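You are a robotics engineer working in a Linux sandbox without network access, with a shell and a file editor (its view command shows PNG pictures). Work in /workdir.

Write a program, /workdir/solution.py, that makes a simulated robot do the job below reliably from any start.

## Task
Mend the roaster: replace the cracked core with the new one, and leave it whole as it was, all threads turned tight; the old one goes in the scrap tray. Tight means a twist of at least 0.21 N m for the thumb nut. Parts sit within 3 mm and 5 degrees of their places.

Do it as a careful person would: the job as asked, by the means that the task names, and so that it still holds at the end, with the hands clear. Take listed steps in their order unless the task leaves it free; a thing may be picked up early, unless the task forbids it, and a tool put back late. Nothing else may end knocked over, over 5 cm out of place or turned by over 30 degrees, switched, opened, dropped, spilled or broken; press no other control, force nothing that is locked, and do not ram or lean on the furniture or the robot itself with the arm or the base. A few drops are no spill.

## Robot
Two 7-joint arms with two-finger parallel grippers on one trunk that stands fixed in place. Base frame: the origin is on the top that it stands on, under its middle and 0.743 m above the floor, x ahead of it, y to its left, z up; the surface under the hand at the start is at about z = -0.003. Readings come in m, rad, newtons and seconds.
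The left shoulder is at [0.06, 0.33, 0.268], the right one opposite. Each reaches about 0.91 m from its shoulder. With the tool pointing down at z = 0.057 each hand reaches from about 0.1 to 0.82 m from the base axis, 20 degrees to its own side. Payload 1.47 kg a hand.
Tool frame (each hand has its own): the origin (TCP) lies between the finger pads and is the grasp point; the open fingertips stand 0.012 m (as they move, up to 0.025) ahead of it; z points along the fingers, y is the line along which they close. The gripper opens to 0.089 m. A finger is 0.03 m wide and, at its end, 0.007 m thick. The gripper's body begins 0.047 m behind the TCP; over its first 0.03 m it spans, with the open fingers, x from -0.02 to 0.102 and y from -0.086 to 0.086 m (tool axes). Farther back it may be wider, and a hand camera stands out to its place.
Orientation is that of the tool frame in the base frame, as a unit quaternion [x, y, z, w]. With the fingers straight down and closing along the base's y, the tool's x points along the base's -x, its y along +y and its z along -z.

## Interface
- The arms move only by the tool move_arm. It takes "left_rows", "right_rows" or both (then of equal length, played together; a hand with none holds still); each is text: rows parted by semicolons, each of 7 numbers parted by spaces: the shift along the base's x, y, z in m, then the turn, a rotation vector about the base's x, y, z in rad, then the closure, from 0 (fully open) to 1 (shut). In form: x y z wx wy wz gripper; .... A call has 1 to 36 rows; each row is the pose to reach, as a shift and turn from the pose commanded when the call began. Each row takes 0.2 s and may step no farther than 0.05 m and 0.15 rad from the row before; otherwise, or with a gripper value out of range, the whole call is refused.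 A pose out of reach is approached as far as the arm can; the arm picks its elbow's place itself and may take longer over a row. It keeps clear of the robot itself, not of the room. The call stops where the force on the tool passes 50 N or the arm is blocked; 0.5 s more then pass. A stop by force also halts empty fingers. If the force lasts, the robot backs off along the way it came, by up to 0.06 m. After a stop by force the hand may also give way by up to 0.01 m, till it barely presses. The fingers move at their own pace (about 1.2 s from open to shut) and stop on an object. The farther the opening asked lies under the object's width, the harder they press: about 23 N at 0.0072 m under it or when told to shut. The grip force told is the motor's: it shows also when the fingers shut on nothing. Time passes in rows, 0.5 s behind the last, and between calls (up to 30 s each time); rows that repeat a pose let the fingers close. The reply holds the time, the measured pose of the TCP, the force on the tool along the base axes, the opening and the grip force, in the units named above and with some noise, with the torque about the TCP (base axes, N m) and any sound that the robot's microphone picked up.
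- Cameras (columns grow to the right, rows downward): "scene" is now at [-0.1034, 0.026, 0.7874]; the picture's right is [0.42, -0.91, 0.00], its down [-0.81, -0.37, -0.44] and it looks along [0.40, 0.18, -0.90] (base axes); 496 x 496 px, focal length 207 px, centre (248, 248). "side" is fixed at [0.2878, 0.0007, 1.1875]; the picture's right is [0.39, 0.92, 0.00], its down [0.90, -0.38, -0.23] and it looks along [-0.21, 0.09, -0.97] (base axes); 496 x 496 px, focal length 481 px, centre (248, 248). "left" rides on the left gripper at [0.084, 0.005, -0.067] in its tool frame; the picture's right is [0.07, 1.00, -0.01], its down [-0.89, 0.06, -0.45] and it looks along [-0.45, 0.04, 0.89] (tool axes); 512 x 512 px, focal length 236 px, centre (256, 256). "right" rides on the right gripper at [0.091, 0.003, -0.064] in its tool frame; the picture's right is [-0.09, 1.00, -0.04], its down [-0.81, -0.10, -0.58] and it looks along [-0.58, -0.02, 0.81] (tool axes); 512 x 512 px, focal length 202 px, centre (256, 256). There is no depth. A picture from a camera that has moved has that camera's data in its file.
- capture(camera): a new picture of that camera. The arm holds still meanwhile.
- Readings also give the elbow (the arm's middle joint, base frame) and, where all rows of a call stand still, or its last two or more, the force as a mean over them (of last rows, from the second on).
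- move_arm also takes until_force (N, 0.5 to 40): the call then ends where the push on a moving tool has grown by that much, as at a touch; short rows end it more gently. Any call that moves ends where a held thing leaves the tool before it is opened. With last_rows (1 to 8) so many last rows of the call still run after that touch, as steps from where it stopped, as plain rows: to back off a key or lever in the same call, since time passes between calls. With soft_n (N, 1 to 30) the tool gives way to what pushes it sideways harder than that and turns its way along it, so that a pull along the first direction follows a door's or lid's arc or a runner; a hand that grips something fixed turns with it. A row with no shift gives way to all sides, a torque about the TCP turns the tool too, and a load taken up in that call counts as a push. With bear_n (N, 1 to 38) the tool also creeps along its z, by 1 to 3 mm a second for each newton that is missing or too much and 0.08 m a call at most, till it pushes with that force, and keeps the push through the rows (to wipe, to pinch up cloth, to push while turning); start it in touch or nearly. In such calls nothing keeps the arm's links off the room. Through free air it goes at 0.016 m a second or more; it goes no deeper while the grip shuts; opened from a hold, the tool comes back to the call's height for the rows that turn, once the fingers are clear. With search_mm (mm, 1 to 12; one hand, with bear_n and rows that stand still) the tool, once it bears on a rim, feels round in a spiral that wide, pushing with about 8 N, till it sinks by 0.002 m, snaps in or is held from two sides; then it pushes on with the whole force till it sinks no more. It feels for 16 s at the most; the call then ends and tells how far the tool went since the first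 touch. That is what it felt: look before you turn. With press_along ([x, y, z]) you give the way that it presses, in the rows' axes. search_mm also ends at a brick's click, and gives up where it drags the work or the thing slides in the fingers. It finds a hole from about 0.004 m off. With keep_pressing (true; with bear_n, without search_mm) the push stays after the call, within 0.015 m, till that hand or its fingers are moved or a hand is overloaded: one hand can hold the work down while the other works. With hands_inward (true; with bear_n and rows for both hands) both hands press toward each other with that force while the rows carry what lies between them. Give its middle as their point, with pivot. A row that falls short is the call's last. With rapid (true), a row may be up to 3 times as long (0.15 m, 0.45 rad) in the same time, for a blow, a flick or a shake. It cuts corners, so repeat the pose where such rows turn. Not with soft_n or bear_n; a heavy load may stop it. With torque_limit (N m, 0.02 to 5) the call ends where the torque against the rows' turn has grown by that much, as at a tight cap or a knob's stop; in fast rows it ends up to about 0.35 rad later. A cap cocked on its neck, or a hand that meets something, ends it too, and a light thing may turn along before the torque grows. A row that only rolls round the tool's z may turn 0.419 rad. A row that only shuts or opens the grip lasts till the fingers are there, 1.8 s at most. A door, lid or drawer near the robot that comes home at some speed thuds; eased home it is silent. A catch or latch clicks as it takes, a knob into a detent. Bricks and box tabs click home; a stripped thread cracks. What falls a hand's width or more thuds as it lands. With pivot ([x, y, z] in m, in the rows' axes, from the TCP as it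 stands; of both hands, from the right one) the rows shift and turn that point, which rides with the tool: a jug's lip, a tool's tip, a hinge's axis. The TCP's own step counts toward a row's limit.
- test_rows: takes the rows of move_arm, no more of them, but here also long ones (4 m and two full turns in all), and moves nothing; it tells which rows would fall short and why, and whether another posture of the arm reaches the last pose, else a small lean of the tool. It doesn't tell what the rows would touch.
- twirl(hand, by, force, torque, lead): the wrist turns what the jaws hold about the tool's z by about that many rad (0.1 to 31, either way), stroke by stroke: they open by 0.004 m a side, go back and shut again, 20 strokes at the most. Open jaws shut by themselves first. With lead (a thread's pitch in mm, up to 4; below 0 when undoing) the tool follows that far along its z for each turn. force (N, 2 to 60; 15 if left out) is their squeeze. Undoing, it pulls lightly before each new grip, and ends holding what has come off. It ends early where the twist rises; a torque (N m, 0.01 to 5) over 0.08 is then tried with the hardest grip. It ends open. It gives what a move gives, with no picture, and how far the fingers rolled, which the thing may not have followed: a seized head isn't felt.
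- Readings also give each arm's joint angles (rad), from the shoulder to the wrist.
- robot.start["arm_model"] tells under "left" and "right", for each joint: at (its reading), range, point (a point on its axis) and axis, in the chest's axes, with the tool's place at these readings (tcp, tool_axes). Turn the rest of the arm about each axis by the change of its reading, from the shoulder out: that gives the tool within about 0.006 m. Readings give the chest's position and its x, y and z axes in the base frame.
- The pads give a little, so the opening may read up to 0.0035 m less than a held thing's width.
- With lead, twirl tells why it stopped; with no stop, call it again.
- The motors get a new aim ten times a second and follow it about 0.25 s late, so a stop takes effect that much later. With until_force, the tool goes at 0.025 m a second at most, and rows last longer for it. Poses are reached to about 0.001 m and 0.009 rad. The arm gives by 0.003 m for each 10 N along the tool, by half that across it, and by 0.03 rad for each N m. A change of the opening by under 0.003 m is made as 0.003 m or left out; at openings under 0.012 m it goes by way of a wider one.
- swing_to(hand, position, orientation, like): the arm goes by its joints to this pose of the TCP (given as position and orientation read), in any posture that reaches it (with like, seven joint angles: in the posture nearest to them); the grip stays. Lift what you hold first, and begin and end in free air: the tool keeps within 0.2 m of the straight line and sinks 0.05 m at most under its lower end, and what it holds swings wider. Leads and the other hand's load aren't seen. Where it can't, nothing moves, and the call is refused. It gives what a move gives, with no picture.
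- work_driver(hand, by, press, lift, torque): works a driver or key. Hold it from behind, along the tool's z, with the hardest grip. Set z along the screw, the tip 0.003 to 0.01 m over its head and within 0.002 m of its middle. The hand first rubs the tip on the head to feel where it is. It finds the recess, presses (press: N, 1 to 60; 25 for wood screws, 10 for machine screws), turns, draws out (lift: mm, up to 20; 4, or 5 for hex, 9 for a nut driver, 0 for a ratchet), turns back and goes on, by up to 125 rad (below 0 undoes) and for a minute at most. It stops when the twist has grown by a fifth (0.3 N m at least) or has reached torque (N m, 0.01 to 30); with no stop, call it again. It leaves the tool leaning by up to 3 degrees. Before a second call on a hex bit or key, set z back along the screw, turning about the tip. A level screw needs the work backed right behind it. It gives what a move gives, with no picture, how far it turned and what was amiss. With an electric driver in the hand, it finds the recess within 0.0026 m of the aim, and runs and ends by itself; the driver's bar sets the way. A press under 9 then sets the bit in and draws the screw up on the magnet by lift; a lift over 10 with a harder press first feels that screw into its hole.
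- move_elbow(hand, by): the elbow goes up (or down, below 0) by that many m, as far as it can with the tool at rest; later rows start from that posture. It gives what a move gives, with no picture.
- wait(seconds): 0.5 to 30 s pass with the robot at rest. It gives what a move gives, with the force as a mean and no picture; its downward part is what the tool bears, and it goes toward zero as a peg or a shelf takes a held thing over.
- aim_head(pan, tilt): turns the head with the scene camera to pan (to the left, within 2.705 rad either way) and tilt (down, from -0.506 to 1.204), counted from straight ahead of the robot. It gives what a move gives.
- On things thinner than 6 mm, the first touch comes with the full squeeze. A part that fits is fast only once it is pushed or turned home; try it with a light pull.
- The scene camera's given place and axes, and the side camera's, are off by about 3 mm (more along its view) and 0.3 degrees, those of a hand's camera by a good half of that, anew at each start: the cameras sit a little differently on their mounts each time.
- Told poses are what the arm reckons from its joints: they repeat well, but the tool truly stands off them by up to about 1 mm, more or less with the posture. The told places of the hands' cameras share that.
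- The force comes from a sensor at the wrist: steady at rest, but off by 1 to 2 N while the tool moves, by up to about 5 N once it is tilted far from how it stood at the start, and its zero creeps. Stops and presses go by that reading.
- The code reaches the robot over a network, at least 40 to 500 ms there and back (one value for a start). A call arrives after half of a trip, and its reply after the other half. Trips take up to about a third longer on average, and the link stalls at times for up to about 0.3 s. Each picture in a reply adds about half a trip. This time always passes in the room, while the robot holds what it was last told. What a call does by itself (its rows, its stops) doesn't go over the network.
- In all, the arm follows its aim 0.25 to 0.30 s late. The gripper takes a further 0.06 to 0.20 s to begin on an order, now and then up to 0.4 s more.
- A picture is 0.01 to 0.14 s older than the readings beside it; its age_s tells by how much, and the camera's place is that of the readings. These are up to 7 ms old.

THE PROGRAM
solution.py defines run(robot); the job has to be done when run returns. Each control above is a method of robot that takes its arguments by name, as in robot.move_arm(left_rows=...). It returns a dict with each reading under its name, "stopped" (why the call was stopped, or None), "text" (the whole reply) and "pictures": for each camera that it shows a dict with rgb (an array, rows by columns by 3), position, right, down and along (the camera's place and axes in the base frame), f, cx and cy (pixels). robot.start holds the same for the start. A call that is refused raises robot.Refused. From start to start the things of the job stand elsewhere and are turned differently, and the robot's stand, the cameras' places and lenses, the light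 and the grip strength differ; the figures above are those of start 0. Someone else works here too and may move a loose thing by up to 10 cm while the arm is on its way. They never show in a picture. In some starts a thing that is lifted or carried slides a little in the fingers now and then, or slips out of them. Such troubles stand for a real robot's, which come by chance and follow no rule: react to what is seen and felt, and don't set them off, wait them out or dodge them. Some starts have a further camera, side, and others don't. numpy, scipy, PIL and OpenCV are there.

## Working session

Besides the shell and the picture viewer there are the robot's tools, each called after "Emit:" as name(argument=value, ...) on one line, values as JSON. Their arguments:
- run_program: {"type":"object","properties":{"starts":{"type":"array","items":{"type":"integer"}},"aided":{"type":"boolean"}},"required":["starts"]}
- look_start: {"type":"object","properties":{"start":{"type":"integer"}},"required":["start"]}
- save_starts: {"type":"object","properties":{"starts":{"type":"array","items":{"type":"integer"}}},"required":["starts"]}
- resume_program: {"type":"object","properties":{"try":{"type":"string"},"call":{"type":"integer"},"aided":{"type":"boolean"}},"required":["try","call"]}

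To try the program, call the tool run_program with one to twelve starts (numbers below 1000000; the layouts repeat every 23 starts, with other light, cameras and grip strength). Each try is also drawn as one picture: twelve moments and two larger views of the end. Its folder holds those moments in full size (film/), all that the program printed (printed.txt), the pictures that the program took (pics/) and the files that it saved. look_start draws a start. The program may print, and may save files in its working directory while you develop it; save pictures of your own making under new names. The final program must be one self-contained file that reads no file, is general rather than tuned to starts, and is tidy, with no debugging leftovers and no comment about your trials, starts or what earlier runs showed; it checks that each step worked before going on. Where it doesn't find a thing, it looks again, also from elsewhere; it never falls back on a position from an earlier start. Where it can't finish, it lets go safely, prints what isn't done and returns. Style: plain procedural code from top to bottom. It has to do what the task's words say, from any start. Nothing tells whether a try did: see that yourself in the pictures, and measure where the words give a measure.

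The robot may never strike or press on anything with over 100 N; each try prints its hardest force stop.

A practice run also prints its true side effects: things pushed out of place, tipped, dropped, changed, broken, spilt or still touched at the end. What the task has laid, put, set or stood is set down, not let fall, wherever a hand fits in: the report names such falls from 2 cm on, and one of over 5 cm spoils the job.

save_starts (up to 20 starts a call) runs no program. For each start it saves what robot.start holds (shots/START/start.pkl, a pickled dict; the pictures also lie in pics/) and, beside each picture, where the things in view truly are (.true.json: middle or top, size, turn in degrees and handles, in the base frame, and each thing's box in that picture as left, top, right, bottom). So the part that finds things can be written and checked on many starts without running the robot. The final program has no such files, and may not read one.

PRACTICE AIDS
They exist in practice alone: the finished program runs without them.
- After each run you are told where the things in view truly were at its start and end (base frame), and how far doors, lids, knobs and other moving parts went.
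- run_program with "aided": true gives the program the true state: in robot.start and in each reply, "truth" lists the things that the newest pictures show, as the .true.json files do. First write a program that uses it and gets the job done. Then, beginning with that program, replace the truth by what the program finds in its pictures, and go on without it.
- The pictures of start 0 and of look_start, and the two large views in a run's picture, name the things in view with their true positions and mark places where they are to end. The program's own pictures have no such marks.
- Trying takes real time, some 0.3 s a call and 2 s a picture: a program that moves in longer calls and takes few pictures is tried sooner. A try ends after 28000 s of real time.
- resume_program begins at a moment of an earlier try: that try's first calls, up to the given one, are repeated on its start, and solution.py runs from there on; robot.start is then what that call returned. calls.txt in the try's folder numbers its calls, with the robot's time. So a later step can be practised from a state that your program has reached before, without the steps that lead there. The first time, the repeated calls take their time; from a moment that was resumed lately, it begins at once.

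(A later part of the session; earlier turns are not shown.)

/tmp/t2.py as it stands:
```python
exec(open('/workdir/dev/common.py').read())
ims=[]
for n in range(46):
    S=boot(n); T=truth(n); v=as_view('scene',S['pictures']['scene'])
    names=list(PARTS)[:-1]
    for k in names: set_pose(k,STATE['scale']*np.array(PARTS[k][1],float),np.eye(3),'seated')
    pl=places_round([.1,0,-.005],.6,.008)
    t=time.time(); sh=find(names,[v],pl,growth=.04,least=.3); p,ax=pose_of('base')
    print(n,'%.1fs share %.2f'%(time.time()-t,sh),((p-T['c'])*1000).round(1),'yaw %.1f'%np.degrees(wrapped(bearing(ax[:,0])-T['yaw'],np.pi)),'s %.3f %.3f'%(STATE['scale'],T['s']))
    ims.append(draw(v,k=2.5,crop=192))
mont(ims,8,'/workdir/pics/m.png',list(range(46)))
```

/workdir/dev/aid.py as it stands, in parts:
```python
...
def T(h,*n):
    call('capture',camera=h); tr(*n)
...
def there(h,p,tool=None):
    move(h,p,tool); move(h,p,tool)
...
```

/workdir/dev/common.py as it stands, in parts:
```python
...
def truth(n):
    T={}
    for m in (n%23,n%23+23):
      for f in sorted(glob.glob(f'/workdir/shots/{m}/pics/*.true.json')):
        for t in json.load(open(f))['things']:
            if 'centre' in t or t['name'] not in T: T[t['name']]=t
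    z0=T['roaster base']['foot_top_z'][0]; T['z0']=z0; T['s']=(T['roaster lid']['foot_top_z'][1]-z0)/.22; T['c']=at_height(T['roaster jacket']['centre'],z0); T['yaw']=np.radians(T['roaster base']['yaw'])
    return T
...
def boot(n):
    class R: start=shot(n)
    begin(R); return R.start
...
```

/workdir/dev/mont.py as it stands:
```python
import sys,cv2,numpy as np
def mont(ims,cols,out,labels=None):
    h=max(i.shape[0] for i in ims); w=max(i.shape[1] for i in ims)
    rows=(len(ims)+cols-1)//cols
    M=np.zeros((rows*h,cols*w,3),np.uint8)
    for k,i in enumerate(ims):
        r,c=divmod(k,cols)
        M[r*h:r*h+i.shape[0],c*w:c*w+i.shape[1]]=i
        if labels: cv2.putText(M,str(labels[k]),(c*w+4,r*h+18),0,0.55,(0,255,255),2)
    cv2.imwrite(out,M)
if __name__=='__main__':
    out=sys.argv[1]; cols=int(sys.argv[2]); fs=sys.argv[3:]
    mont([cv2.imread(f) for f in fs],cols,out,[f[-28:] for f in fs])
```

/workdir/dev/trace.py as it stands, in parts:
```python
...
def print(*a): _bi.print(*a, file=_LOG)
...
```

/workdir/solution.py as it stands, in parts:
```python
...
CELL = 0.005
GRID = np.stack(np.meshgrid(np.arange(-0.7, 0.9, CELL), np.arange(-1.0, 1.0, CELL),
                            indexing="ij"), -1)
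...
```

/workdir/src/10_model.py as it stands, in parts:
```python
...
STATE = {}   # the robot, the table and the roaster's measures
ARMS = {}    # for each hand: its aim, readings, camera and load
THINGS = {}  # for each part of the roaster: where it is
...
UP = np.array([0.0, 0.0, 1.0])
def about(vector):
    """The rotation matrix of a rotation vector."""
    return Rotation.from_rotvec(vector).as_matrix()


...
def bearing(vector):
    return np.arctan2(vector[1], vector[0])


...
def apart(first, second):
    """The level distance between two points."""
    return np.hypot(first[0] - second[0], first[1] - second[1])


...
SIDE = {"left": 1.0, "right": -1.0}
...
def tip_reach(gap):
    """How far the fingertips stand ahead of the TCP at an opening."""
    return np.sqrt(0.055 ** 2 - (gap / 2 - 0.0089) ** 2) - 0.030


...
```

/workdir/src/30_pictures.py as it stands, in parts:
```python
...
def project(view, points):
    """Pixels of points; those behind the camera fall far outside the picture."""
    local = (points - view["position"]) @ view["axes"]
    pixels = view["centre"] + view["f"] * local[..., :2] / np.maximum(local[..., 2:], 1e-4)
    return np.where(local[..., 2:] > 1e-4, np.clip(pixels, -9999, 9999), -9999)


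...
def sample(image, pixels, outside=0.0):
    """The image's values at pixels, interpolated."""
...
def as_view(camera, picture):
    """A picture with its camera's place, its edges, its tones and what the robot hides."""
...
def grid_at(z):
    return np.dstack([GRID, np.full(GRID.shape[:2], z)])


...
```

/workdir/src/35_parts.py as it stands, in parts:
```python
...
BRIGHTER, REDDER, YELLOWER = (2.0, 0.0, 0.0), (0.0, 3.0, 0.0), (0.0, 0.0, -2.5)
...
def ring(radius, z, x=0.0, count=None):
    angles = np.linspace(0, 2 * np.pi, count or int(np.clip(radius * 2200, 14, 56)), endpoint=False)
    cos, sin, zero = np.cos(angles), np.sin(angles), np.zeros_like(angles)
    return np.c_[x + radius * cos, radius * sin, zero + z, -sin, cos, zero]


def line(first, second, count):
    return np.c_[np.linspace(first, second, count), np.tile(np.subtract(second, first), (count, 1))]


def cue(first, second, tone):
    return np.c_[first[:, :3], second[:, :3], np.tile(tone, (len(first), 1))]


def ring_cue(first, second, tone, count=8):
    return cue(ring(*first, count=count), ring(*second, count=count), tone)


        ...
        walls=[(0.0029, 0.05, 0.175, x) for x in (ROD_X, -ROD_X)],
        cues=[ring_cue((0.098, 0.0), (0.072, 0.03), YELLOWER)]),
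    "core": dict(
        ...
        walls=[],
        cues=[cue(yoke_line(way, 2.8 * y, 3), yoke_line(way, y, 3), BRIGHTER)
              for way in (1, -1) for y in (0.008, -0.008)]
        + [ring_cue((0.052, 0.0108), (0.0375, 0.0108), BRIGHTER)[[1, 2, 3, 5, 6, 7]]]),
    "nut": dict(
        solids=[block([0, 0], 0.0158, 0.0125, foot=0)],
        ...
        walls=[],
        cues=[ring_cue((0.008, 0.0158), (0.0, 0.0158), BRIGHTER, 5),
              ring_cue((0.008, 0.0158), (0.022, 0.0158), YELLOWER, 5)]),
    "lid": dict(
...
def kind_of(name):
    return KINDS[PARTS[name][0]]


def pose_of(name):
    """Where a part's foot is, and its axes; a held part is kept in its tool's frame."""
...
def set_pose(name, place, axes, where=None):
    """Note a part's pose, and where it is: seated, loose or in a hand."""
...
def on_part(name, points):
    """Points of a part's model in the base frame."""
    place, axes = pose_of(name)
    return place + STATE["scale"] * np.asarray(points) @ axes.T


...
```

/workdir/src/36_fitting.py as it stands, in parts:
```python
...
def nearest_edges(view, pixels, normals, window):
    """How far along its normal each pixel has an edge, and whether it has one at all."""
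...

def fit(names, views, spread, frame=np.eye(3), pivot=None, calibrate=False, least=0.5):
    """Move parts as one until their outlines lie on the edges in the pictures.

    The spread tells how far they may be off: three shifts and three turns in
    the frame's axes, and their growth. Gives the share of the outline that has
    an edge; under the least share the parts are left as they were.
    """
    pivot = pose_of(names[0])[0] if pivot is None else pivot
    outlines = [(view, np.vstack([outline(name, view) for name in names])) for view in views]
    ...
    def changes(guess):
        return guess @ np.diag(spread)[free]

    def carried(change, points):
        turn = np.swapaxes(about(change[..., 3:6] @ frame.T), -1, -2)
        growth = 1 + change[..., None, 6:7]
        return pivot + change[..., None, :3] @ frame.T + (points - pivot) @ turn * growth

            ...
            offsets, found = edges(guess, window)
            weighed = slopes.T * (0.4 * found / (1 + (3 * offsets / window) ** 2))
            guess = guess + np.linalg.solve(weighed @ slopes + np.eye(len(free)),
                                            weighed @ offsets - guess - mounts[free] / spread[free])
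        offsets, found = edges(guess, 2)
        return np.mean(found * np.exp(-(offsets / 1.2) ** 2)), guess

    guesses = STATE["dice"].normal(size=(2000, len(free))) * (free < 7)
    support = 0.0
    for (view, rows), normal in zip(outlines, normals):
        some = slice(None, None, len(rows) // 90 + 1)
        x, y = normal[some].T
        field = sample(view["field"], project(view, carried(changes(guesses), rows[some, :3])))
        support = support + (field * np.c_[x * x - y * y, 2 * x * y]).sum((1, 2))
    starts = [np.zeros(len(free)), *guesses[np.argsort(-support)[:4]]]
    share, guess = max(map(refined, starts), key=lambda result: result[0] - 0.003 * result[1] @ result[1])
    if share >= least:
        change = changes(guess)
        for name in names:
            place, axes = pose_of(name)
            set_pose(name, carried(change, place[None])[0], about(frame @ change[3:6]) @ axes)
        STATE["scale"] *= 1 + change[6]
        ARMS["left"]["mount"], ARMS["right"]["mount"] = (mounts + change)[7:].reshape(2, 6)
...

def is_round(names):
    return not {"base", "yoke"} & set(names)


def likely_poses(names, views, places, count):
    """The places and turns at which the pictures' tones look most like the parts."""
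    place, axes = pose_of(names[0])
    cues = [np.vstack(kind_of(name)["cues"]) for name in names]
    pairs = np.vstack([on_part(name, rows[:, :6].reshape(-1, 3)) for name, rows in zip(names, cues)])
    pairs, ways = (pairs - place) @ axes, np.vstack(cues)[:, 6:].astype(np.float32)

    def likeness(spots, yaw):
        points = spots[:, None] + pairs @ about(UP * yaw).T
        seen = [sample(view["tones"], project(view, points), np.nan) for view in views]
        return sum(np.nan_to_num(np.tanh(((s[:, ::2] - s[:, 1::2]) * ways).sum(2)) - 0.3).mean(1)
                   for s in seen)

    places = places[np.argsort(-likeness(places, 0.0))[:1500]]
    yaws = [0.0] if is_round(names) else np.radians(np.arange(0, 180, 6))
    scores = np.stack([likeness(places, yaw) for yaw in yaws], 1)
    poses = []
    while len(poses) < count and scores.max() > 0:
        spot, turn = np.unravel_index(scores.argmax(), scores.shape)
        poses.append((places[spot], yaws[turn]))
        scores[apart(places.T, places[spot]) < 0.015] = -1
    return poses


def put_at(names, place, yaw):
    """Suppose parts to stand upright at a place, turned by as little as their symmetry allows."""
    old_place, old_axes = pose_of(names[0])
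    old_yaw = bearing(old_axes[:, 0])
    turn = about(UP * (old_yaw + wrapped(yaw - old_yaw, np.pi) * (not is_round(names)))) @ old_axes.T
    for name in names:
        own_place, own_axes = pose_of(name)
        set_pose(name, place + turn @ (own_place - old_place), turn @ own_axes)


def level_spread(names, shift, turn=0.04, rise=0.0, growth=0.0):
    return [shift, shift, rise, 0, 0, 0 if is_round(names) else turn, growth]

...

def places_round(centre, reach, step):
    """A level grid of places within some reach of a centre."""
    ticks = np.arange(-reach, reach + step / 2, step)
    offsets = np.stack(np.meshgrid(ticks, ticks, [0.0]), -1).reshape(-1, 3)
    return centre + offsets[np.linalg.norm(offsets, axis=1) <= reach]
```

View /workdir/pics/m.png

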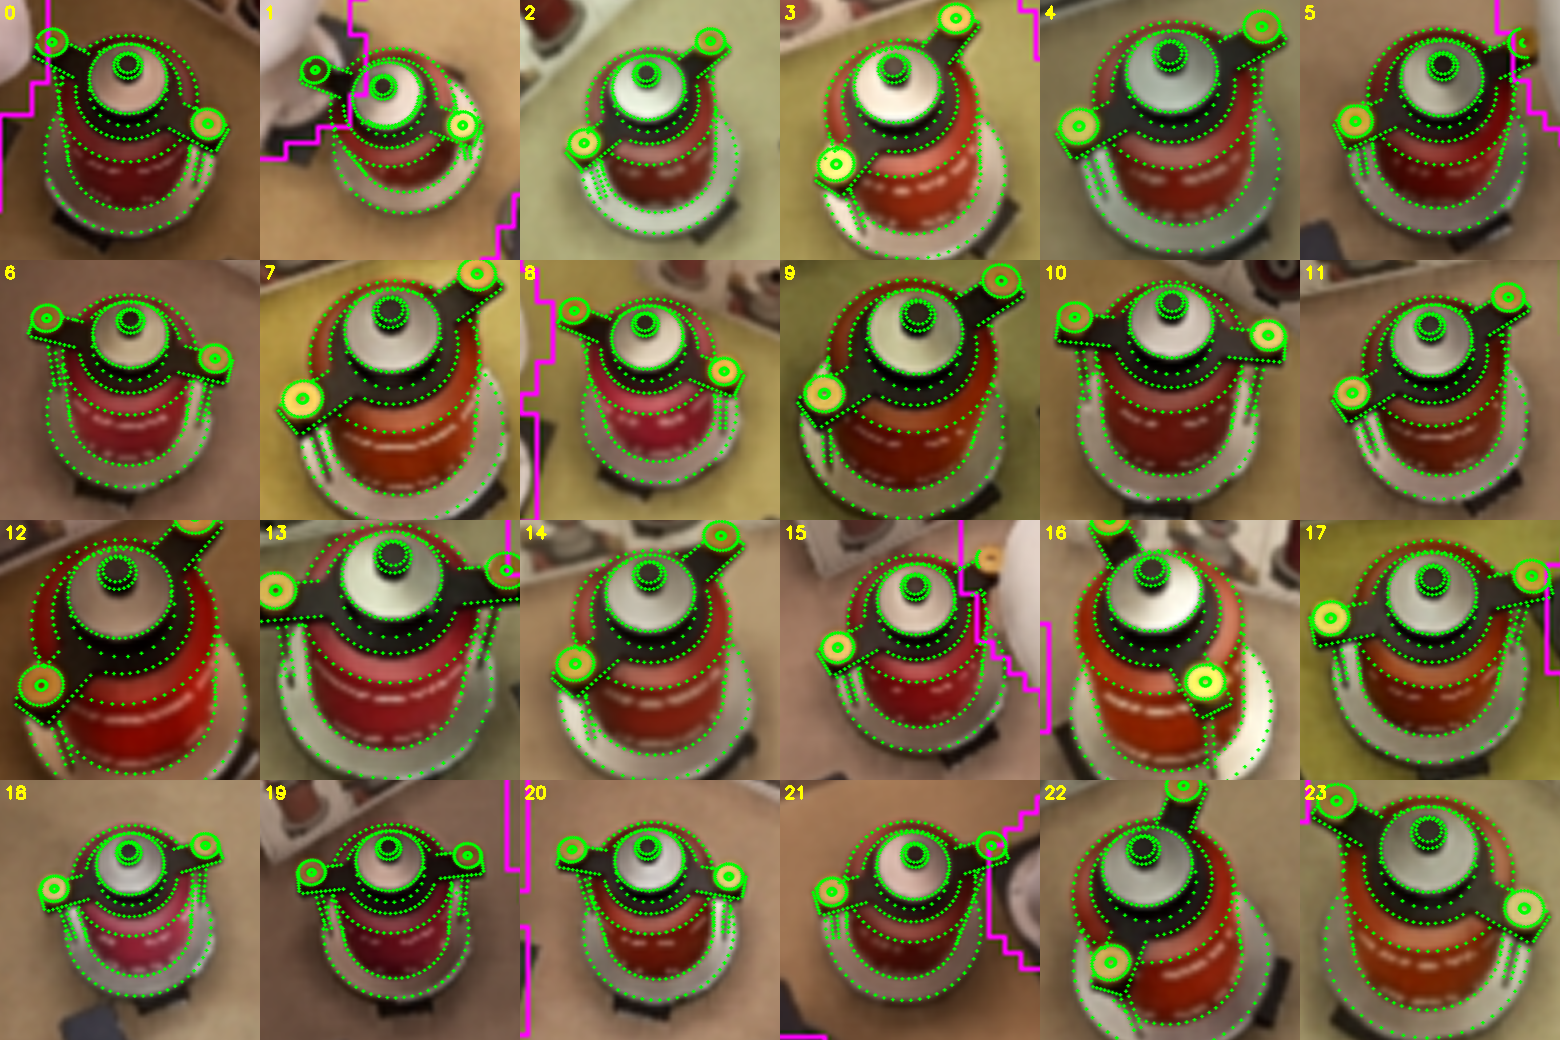

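```bash
cd /workdir && python3 - <<'E'
s=open('src/36_fitting.py').read()
a=s.index('def is_round'); b=s.index('def places_round')
s=s[:a]+'''def is_round(names):
    return not {"base", "yoke"} & set(names)


def level_spread(names, shift, turn=0.04, rise=0.0, growth=0.0):
    return [shift, shift, rise, 0, 0, 0 if is_round(names) else turn, growth]


def move_model(names, place, axes):
    """Give the first part a new pose; the others go with it."""
    old_place, old_axes = pose_of(names[0])
    turn = axes @ old_axes.T
    for name in names:
        own_place, own_axes = pose_of(name)
        set_pose(name, place + turn @ (own_place - old_place), turn @ own_axes)


def likeness(names, views, places):
    """For each place, how much the pictures' tones look like the parts standing there."""
    place, axes = pose_of(names[0])
    scores = []
    for name in names:
        for rows in kind_of(name)["cues"] * bool(apart(pose_of(name)[0], place) < 0.02):
            pairs = (on_part(name, rows[:, :6].reshape(-1, 3)) - place) @ axes
            seen = np.stack([sample(view["tones"], project(view, places[:, None] + pairs), np.nan)
                             for view in views])
            votes = np.tanh(((seen[:, :, ::2] - seen[:, :, 1::2]) * rows[:, 6:]).sum(3))
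            scores.append(np.nansum(votes, (0, 2)) / np.maximum(np.isfinite(votes).sum((0, 2)), len(rows)))
    return (np.mean(scores, 0) + np.min(scores, 0)) / 2


def best_turn(names, views):
    """The turn about their axis at which the parts' edges agree best with the pictures."""
    place, axes = pose_of(names[0])
    turns = about(np.outer(np.radians(np.arange(-90, 90, 1.5)), UP))
    support = 0.0
    for name in names:
        rows = np.vstack(kind_of(name)["edges"])
        ends = [place + (on_part(name, points) - place) @ turns.transpose(0, 2, 1)
                for points in (rows[:, :3], rows[:, :3] + 1e-3 * rows[:, 3:])]
        support = support + sum(edge_support(view, *ends) for view in views)
    return turns[np.argmax(support)] @ axes


def find(names, views, places, growth=0.0, least=0.55, count=5):
    """Look for parts that stand upright at any of some places; gives how well they were seen."""
    before, best = (dict(THINGS), STATE["scale"]), None
    scores = likeness(names, views, places)
    for _ in range(count):
        if scores.max() < 0.15:
            break
        place = places[scores.argmax()]
        scores[apart(places.T, place) < 0.015] = -1
        move_model(names, place, about(UP * bearing(pose_of(names[0])[1][:, 0])))
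        fit(names, views, level_spread(names, 0.004, turn=0, growth=growth), least=0.0)
        if not is_round(names):
            move_model(names, pose_of(names[0])[0], best_turn(names, views))
        share = fit(names, views, level_spread(names, 0.002, rise=0.001, growth=growth), least=0.0)
        if share >= least and likeness(names, views, pose_of(names[0])[0][None]) > 0.15:
            least, best = share, (dict(THINGS), STATE["scale"])
        THINGS.update(before[0])
        STATE["scale"] = before[1]
    if best is None:
        return 0.0
    THINGS.update(best[0])
    STATE["scale"] = best[1]
    return least


'''+s[b:]
s=s.replace('''    support = 0.0
    for (view, rows), normal in zip(outlines, normals):
        some = slice(None, None, len(rows) // 90 + 1)
        x, y = normal[some].T
        field = sample(view["field"], project(view, carried(changes(guesses), rows[some, :3])))
        support = support + (field * np.c_[x * x - y * y, 2 * x * y]).sum((1, 2))
''','''    support = 0.0
    for view, rows in outlines:
        some = rows[::len(rows) // 70 + 1]
        support = support + edge_support(view, carried(changes(guesses), some[:, :3]),
                                         carried(changes(guesses), some[:, :3] + 1e-3 * some[:, 3:]))
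''')
s=s.replace('''def fit(names''','''def edge_support(view, points, further):
    """For each set of points, how much edge runs from them toward their further points."""
    pixels = project(view, points)
    x, y = np.moveaxis(project(view, further) - pixels, -1, 0)
    field = sample(view["field"], pixels)
    return ((field[..., 0] * (y * y - x * x) - field[..., 1] * 2 * x * y) / (x * x + y * y + 1e-12)).sum(-1)


def fit(names''')
open('src/36_fitting.py','w').write(s)
s=open('src/35_parts.py').read()
s=s.replace('''def cue(first, second, tone):
    return np.c_[first[:, :3], second[:, :3], np.tile(tone, (len(first), 1))]


def ring_cue(first, second, tone, count=8):
    return cue(ring(*first, count=count), ring(*second, count=count), tone)
''','''def cue(first, second, tone):
    return np.c_[ring(*first, count=10)[:, :3], ring(*second, count=10)[:, :3], np.tile(tone, (10, 1))]
''')
a=s.index('        cues=[cue(yoke_line'); b=s.index('    "nut": dict')
s=s[:a]+'''        cues=[cue((0.053, 0.0108), (0.0375, 0.0108), BRIGHTER)]),
'''+s[b:]
s=s.replace('ring_cue','cue').replace(', 12)]',')]').replace('BRIGHTER, 5)','BRIGHTER)').replace('YELLOWER, 5)','YELLOWER)')
s=s.replace("cues=[cue((0.098, 0.0), (0.072, 0.03), YELLOWER)]","cues=[]").replace('''cues=[cue((0.051, 0.13), (0.08, 0.13), REDDER),
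              cue(''','cues=[cue(')
open('src/35_parts.py','w').write(s)
E
sed -i 's/names=list(PARTS)\[:-1\]/names=[k for k in PARTS if "core" not in k]/' /tmp/t2.py; python3 /tmp/t2.py | awk '{printf "%s | ", $0; if (NR%2==0) print ""}'
```

```text
0 0.7s share 0.78 [ 4.1 -2.7 -2. ] yaw 0.8 s 1.008 1.000 | 1 0.7s share 0.72 [-2.  -0.7  3. ] yaw 1.3 s 0.937 0.950 | 
2 0.7s share 0.76 [-1.3 -0.7 -1.1] yaw -0.2 s 0.962 0.964 | 3 0.7s share 0.76 [ 1.8 -0.2 -2. ] yaw 0.4 s 1.032 1.027 | 
4 0.7s share 0.75 [-4.2  1.4  2. ] yaw -0.2 s 1.024 1.023 | 5 0.7s share 0.77 [-0.7  2.   0. ] yaw -0.2 s 0.953 0.955 | 
6 0.7s share 0.76 [-7.1  1.8  4.1] yaw 0.5 s 0.962 0.968 | 7 0.7s share 0.80 [2.9 2.1 1.9] yaw -0.7 s 1.098 1.091 | 
8 0.7s share 0.72 [ 1.2 -6.   2. ] yaw 0.6 s 0.977 0.982 | 9 0.7s share 0.77 [ 2.1 -0.4 -1. ] yaw 0.4 s 1.007 1.005 | 
10 0.7s share 0.76 [ 1.6 -4.2 -4. ] yaw -0.0 s 1.033 1.032 | 11 0.7s share 0.79 [-0.1  1.7  3. ] yaw 0.3 s 1.047 1.050 | 
12 0.7s share 0.75 [0.4 2.5 2. ] yaw -0.5 s 1.096 1.095 | 13 0.7s share 0.78 [ 0.1  3.1 -0. ] yaw 0.2 s 1.062 1.059 | 
14 0.7s share 0.70 [-1.9 -1.7 -3.1] yaw 0.2 s 1.045 1.041 | 15 0.7s share 0.78 [-3.  4.  2.] yaw -0.8 s 0.960 0.968 | 
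16 0.7s share 0.76 [ 1.8 -6.3  0.9] yaw 0.5 s 1.061 1.059 | 17 0.7s share 0.79 [-1.1  1.   2. ] yaw 0.8 s 0.953 0.955 | 
18 0.7s share 0.73 [-1.3 -2.5  4. ] yaw -1.7 s 0.967 0.973 | 19 0.7s share 0.74 [-2.1  1.1  1. ] yaw -0.3 s 0.970 0.964 | 
20 0.7s share 0.76 [-7.   1.4 -4. ] yaw 0.6 s 0.953 0.950 | 21 0.7s share 0.75 [-0.2 -1.  -4. ] yaw 0.3 s 0.955 0.955 | 
22 0.8s share 0.74 [-5.9  4.5 -4. ] yaw 0.2 s 0.983 0.968 | 23 0.8s share 0.76 [-1.7  3.2 -2. ] yaw 0.5 s 1.009 1.000 | 
24 0.7s share 0.78 [-2.8  1.7  3. ] yaw 0.6 s 0.943 0.950 | 25 0.7s share 0.72 [ 2.9  2.8 -0.9] yaw -0.3 s 0.957 0.964 | 
26 0.7s share 0.78 [ 1.3  5.1 -2. ] yaw 0.7 s 1.033 1.027 | 27 0.8s share 0.78 [-1.1  2.6  2. ] yaw -0.2 s 1.024 1.023 | 
28 0.7s share 0.74 [0.1 1.4 0. ] yaw -0.4 s 0.957 0.955 | 29 0.7s share 0.76 [ 4.  -3.8  4. ] yaw 0.5 s 0.964 0.968 | 
30 0.7s share 0.81 [0.4 2.7 2. ] yaw -0.2 s 1.093 1.091 | 31 0.7s share 0.75 [-1.2  0.7  2. ] yaw 0.8 s 0.977 0.982 | 
32 0.7s share 0.77 [-3.3  4.3 -1. ] yaw 0.1 s 1.010 1.005 | 33 0.8s share 0.73 [-0.3  0.3 -4.1] yaw 0.9 s 1.048 1.032 | 
34 0.7s share 0.78 [ 0.7 -2.3  3. ] yaw -0.4 s 1.046 1.050 | 35 0.7s share 0.74 [1.3 1.9 1.9] yaw -0.2 s 1.088 1.095 | 
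36 0.7s share 0.75 [-1.  -0.1 -0.1] yaw 0.5 s 1.062 1.059 | 37 0.7s share 0.72 [-4.2  1.3 -3.1] yaw 0.0 s 1.048 1.041 | 
38 0.7s share 0.77 [-1.9  0.3  2. ] yaw -0.4 s 0.970 0.968 | 39 0.7s share 0.77 [1.5 0.4 0.8] yaw 0.6 s 1.065 1.059 | 
40 0.7s share 0.72 [-1.2  0.6  2. ] yaw 0.3 s 0.952 0.955 | 41 0.7s share 0.77 [2. 5. 4.] yaw 0.1 s 0.966 0.973 | 
42 0.7s share 0.76 [-2.8 -3.9  1. ] yaw 0.4 s 0.967 0.964 | 43 0.7s share 0.75 [-4.9  0.  -3.9] yaw 0.6 s 0.957 0.950 | 
44 0.7s share 0.79 [ 1.3 -1.4 -4. ] yaw 0.2 s 0.959 0.955 | 45 0.7s share 0.76 [ 1.9  0.3 -4.1] yaw 0.1 s 0.981 0.968 | 
```

```bash
cd /workdir && cat > /tmp/t4.py <<'E'
exec(open('/workdir/dev/common.py').read())
ims=[]
def g(p): return ((np.array(p)[...,1::-1]-GRID[0,0,::-1])/CELL)
for n in range(23):
    S=boot(n); T=truth(n); v=as_view('scene',S['pictures']['scene'])
    px=project(v,grid_at(T['z0'])); im=sample(v['smooth'],px)[...,::-1]; im=im*(150/np.median(im[150:180,180:220].max(2))); un=np.isnan(sample(v['tones'],px,np.nan)[...,0]); im[un]=im[un]*.4+[90,0,90]
    im=np.clip(im,0,255).astype(np.uint8).copy()
    for k in ('leaflet','wire basket','scrap tray','new core'):
        if k in T:
            t=T[k]; c=np.array(t.get('centre') or t['top']); P=c+(np.array([[1,1,0],[1,-1,0],[-1,-1,0],[-1,1,0]])*np.r_[t['size'][:2],0]/2)@about(UP*np.radians(t['yaw'])).T
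            cv2.polylines(im,[g(P).round().astype(np.int32)],True,(0,255,0),1)
    ims.append(cv2.resize(im[90:300,40:360][::-1,::-1],None,fx=1.22,fy=1.22))
mont(ims,4,'/workdir/pics/m.png',list(range(46)))
E
python3 /tmp/t4.py
```

```text
(no output)
```

View /workdir/pics/m.png

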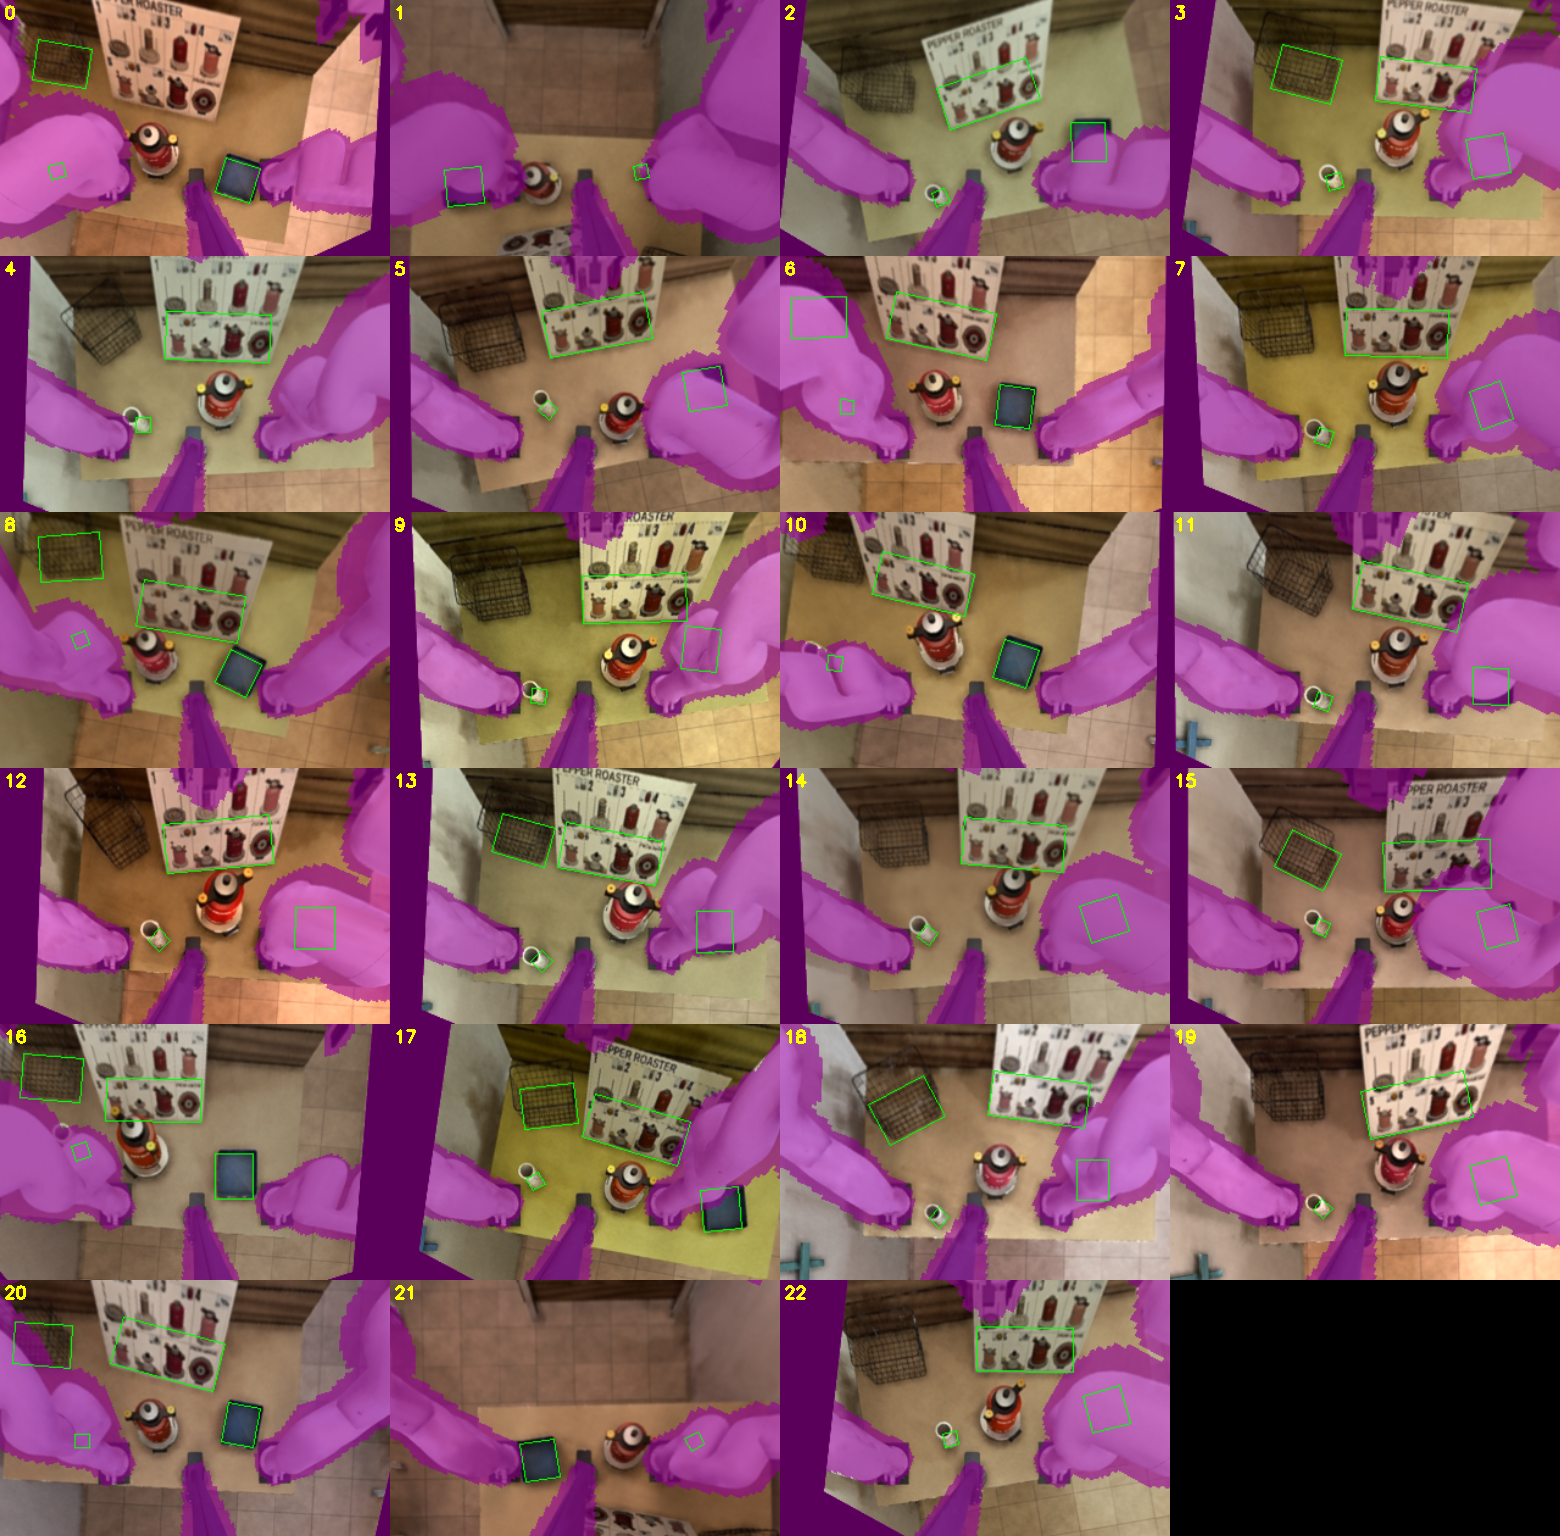

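```bash
cd /workdir && cat > /tmp/t5.py <<'E'
exec(open('/workdir/dev/common.py').read())
ims=[]
for n,h in ((2,'left'),(3,'left'),(7,'right')):
    S=boot(n); v=as_view(h,S['pictures'][h]); A=ARMS[h]; print(A['eye'],A['gap'])
    for w in (-1,1):
        g=.0887/2; z=tip_reach(.0887)
        P=np.array([[-.015,g,z-.03],[-.015,g,z],[.015,g,z],[.015,g+.007,z],[.015,g+.007,z-.03]])*[1,w,1]
        uv=project(v,A['position']+P@A['tool'].T); c=uv.mean(0).astype(int); k=5
        im=S['pictures'][h]['rgb'][c[1]-50:c[1]+50,c[0]-50:c[0]+50,::-1]; im=(255*(im/255)**.55).astype(np.uint8); im=cv2.resize(im,None,fx=k,fy=k,interpolation=cv2.INTER_CUBIC)
        cv2.polylines(im,[np.round(((uv-c+50+.5)*k-.5)*16).astype(np.int32)],False,(0,255,0),1,cv2.LINE_AA,4); ims.append(im)
mont(ims[::2]+ims[1::2],3,'/workdir/pics/m.png')
E
python3 /tmp/t5.py
```

```text
[ 0.0909  0.0005 -0.065 ] 0.0888
[ 0.0894  0.0017 -0.0676] 0.0889
[ 0.0877 -0.0007 -0.0649] 0.0888
```

View /workdir/pics/m.png

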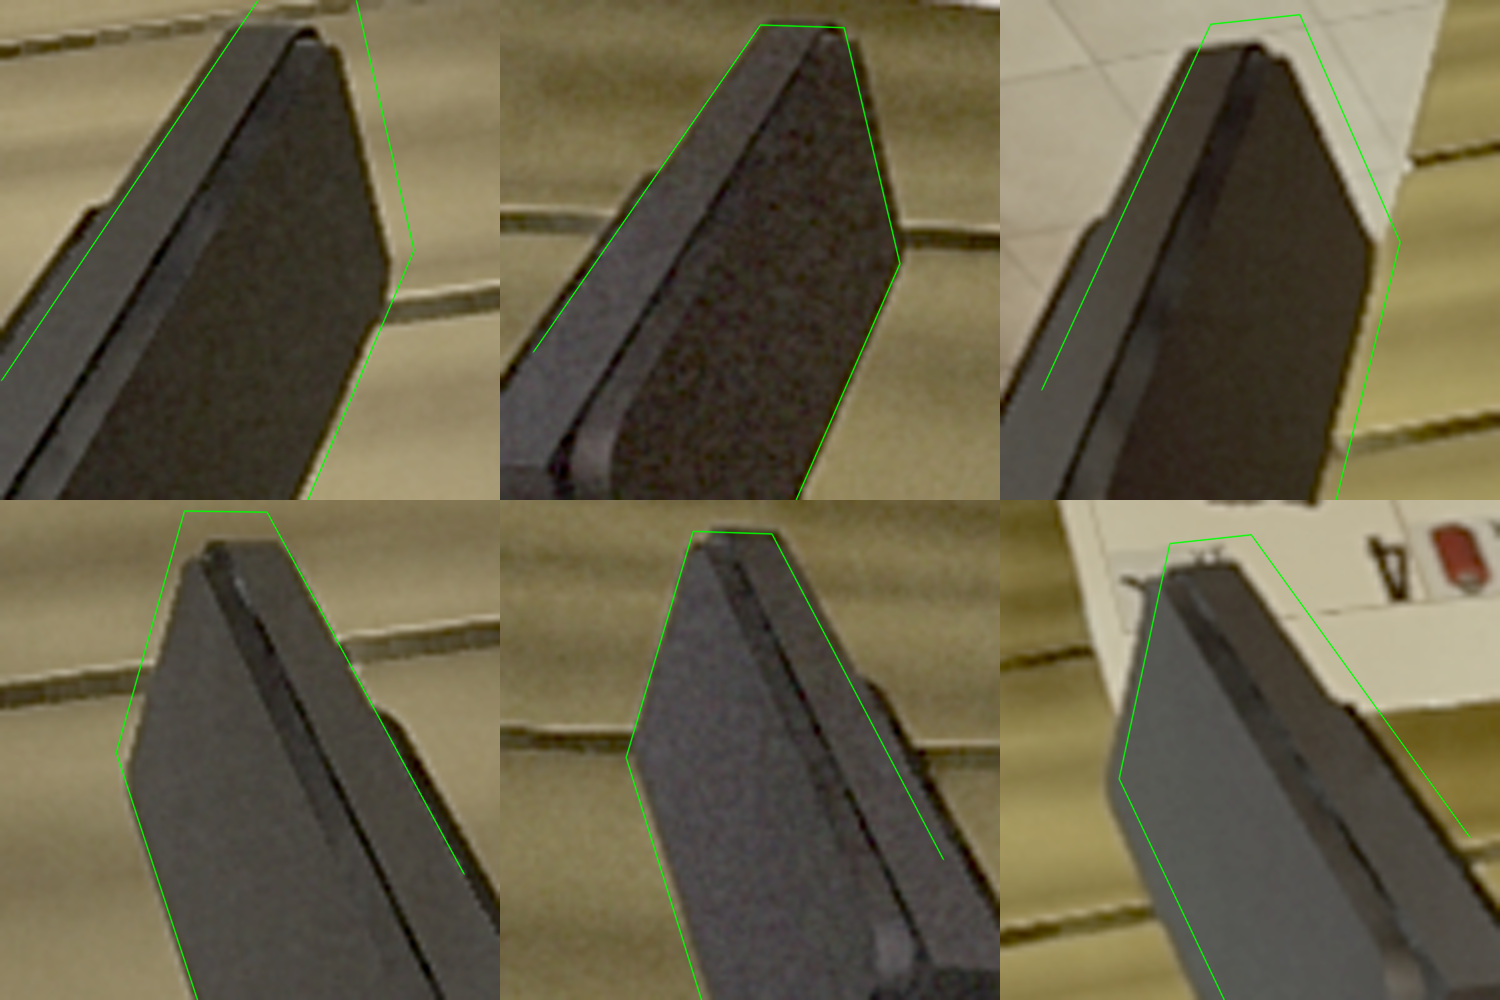

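```bash
cd /workdir && cat > dev/fingers.py <<'E'
exec(open('/workdir/dev/common.py').read())
def model(p):
    z1,xw,z2,t=p[:4]; g=.04435; xn=.016
    R=[line([-.011,g,z1],[.011,g,z1],10),line([-xw,g,z1-.028],[-xw,g,z1-.004],10),line([xn,g+.0025,z2],[xn,g+.0055,z2],8),line([xn,g+t,z2-.014],[xn,g+t,z2-.003],8)]
    R=np.vstack(R); return np.vstack([R,R*[1,-1,1,1,-1,1]])
V=[]
for n in range(46):
    S=boot(n)
    for h in SIDE:
        v=as_view(h,S['pictures'][h]); v={k:v[k] for k in v if k not in('tones',)}; V.append(v)
def px(v,R,d): return project(v,v['tcp']+(R[:,:3]-d)@v['tool'].T)
p=np.array([.0115,.015,.0115,.007]); D=np.zeros((92,3)); dice=np.random.default_rng(0)
for i,v in enumerate(V):
    R=model(p); G=dice.normal(size=(6000,1,3))*.002; w=lambda Q:v['tcp']+(Q-G)@v['tool'].T
    D[i]=G[edge_support(v,w(R[:,:3]),w(R[:,:3]+1e-3*R[:,3:])).argmax(),0]
for it,win in enumerate((4,4,3,3,2,2,2,2)):
    R=model(p); H=np.zeros((4+276,4+276)); b=np.zeros(280); res=[]
    for i,v in enumerate(V):
        u=px(v,R,D[i]); n=px(v,R[:,:3]+1e-3*R[:,3:],D[i])-u; n=n[:,::-1]*[1,-1]/np.linalg.norm(n,axis=1,keepdims=True)
        o,f=nearest_edges(v,u,n,win); J=np.zeros((len(R),280))
        for k in range(4): J[:,k]=((px(v,model(p+1e-5*np.eye(4)[k]),D[i])-u)*n).sum(1)/1e-5
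        for k in range(3): J[:,4+3*i+k]=((px(v,R,D[i]+1e-5*np.eye(3)[k])-u)*n).sum(1)/1e-5
        W=f/(1+(3*o/win)**2); H+=J.T*W@J; b+=J.T*W@o; res.append(np.where(f,o,np.nan))
    H[4:,4:]+=np.eye(276)/.002**2; b[4:]-=D.ravel()/.002**2
    x=np.linalg.solve(H,b); p+=x[:4]; D+=x[4:].reshape(-1,3); res=np.array(res)
    print((p*1000).round(2),D.mean(0)*1000,D.std(0)*1000,np.nanmedian(np.abs(res)))
print(np.nanmedian(res,0).round(1)); sh=np.nan_to_num(np.exp(-(res/1.2)**2)).mean(1); print(np.sort(sh).round(2)); print(np.abs(D).max(0)*1000, np.median(D,0)*1000)
Dc=np.array([d@v['tool'].T@v['axes'] for d,v in zip(D,V)]); print(Dc.std(0)*1000, Dc[::2].mean(0)*1000,Dc[1::2].mean(0)*1000); print(D[4]*1000)
E
python3 dev/fingers.py
```

```text
[10.33 14.41  9.33  6.8 ] [ 0.0473  0.4058 -0.    ] [1.5184 1.0922 1.6275] 0.5582629814743996
[10.36 14.35  9.3   6.81] [ 0.0565  0.4118 -0.    ] [1.5258 1.0892 1.6609] 0.17817433923482895
[10.36 14.35  9.28  6.81] [0.0541 0.4123 0.    ] [1.525  1.0893 1.6665] 0.15758323669433594
[10.36 14.36  9.25  6.8 ] [ 0.0438  0.4129 -0.    ] [1.5235 1.0897 1.6755] 0.15586228668689728
[10.36 14.37  9.22  6.79] [0.031  0.4127 0.    ] [1.5214 1.0895 1.6857] 0.1537637859582901
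[10.36 14.37  9.21  6.78] [0.0266 0.4126 0.    ] [1.5207 1.0897 1.6851] 0.1501317322254181
[10.36 14.37  9.2   6.78] [0.0247 0.4127 0.    ] [1.5204 1.0896 1.6853] 0.1494600921869278
[10.36 14.37  9.2   6.78] [0.0243 0.4125 0.    ] [1.5199 1.0897 1.6849] 0.1473039612174034
[-0.   0.  -0.  -0.   0.   0.   0.   0.   0.   0.   0.   0.   0.   0.   0.   0.   0.   0.  -0.   0.  -0.  -0.  -0.  -0.  -0.  -0.1 -0.  -0.1 -0.1 -0.1 -0.1 -0.1 -0.  -0.   0.  -0.   0.   0.   0.
  0.  -0.   0.  -0.   0.   0.  -0.   0.   0.   0.  -0.   0.   0.   0.1  0.   0.   0.   0.   0.  -0.  -0.1 -0.1 -0.1 -0.   0.   0.  -0.  -0.  -0.1 -0.1 -0.1 -0.1 -0.1]
[0.7  0.76 0.76 0.78 0.79 0.79 0.8  0.8  0.81 0.83 0.83 0.83 0.83 0.83 0.84 0.84 0.84 0.84 0.85 0.85 0.85 0.85 0.85 0.86 0.86 0.86 0.86 0.86 0.86 0.87 0.87 0.87 0.88 0.88 0.88 0.88 0.89 0.89 0.89
 0.89 0.89 0.89 0.89 0.89 0.89 0.9  0.9  0.9  0.9  0.9  0.9  0.9  0.9  0.91 0.91 0.91 0.91 0.91 0.91 0.91 0.91 0.92 0.92 0.92 0.92 0.92 0.93 0.93 0.93 0.93 0.93 0.93 0.93 0.94 0.94 0.94 0.94 0.94
 0.95 0.95 0.95 0.95 0.96 0.96 0.96 0.97 0.97 0.97 0.97 0.97 0.98 0.98]
[4.4897 2.7652 5.1366] [ 0.1432  0.4823 -0.0823]
[1.1003 1.1489 1.9489] [0.2323 0.5071 0.7392] [ 0.6099 -0.5676 -0.7677]
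[0.1927 0.4171 1.1714]
```

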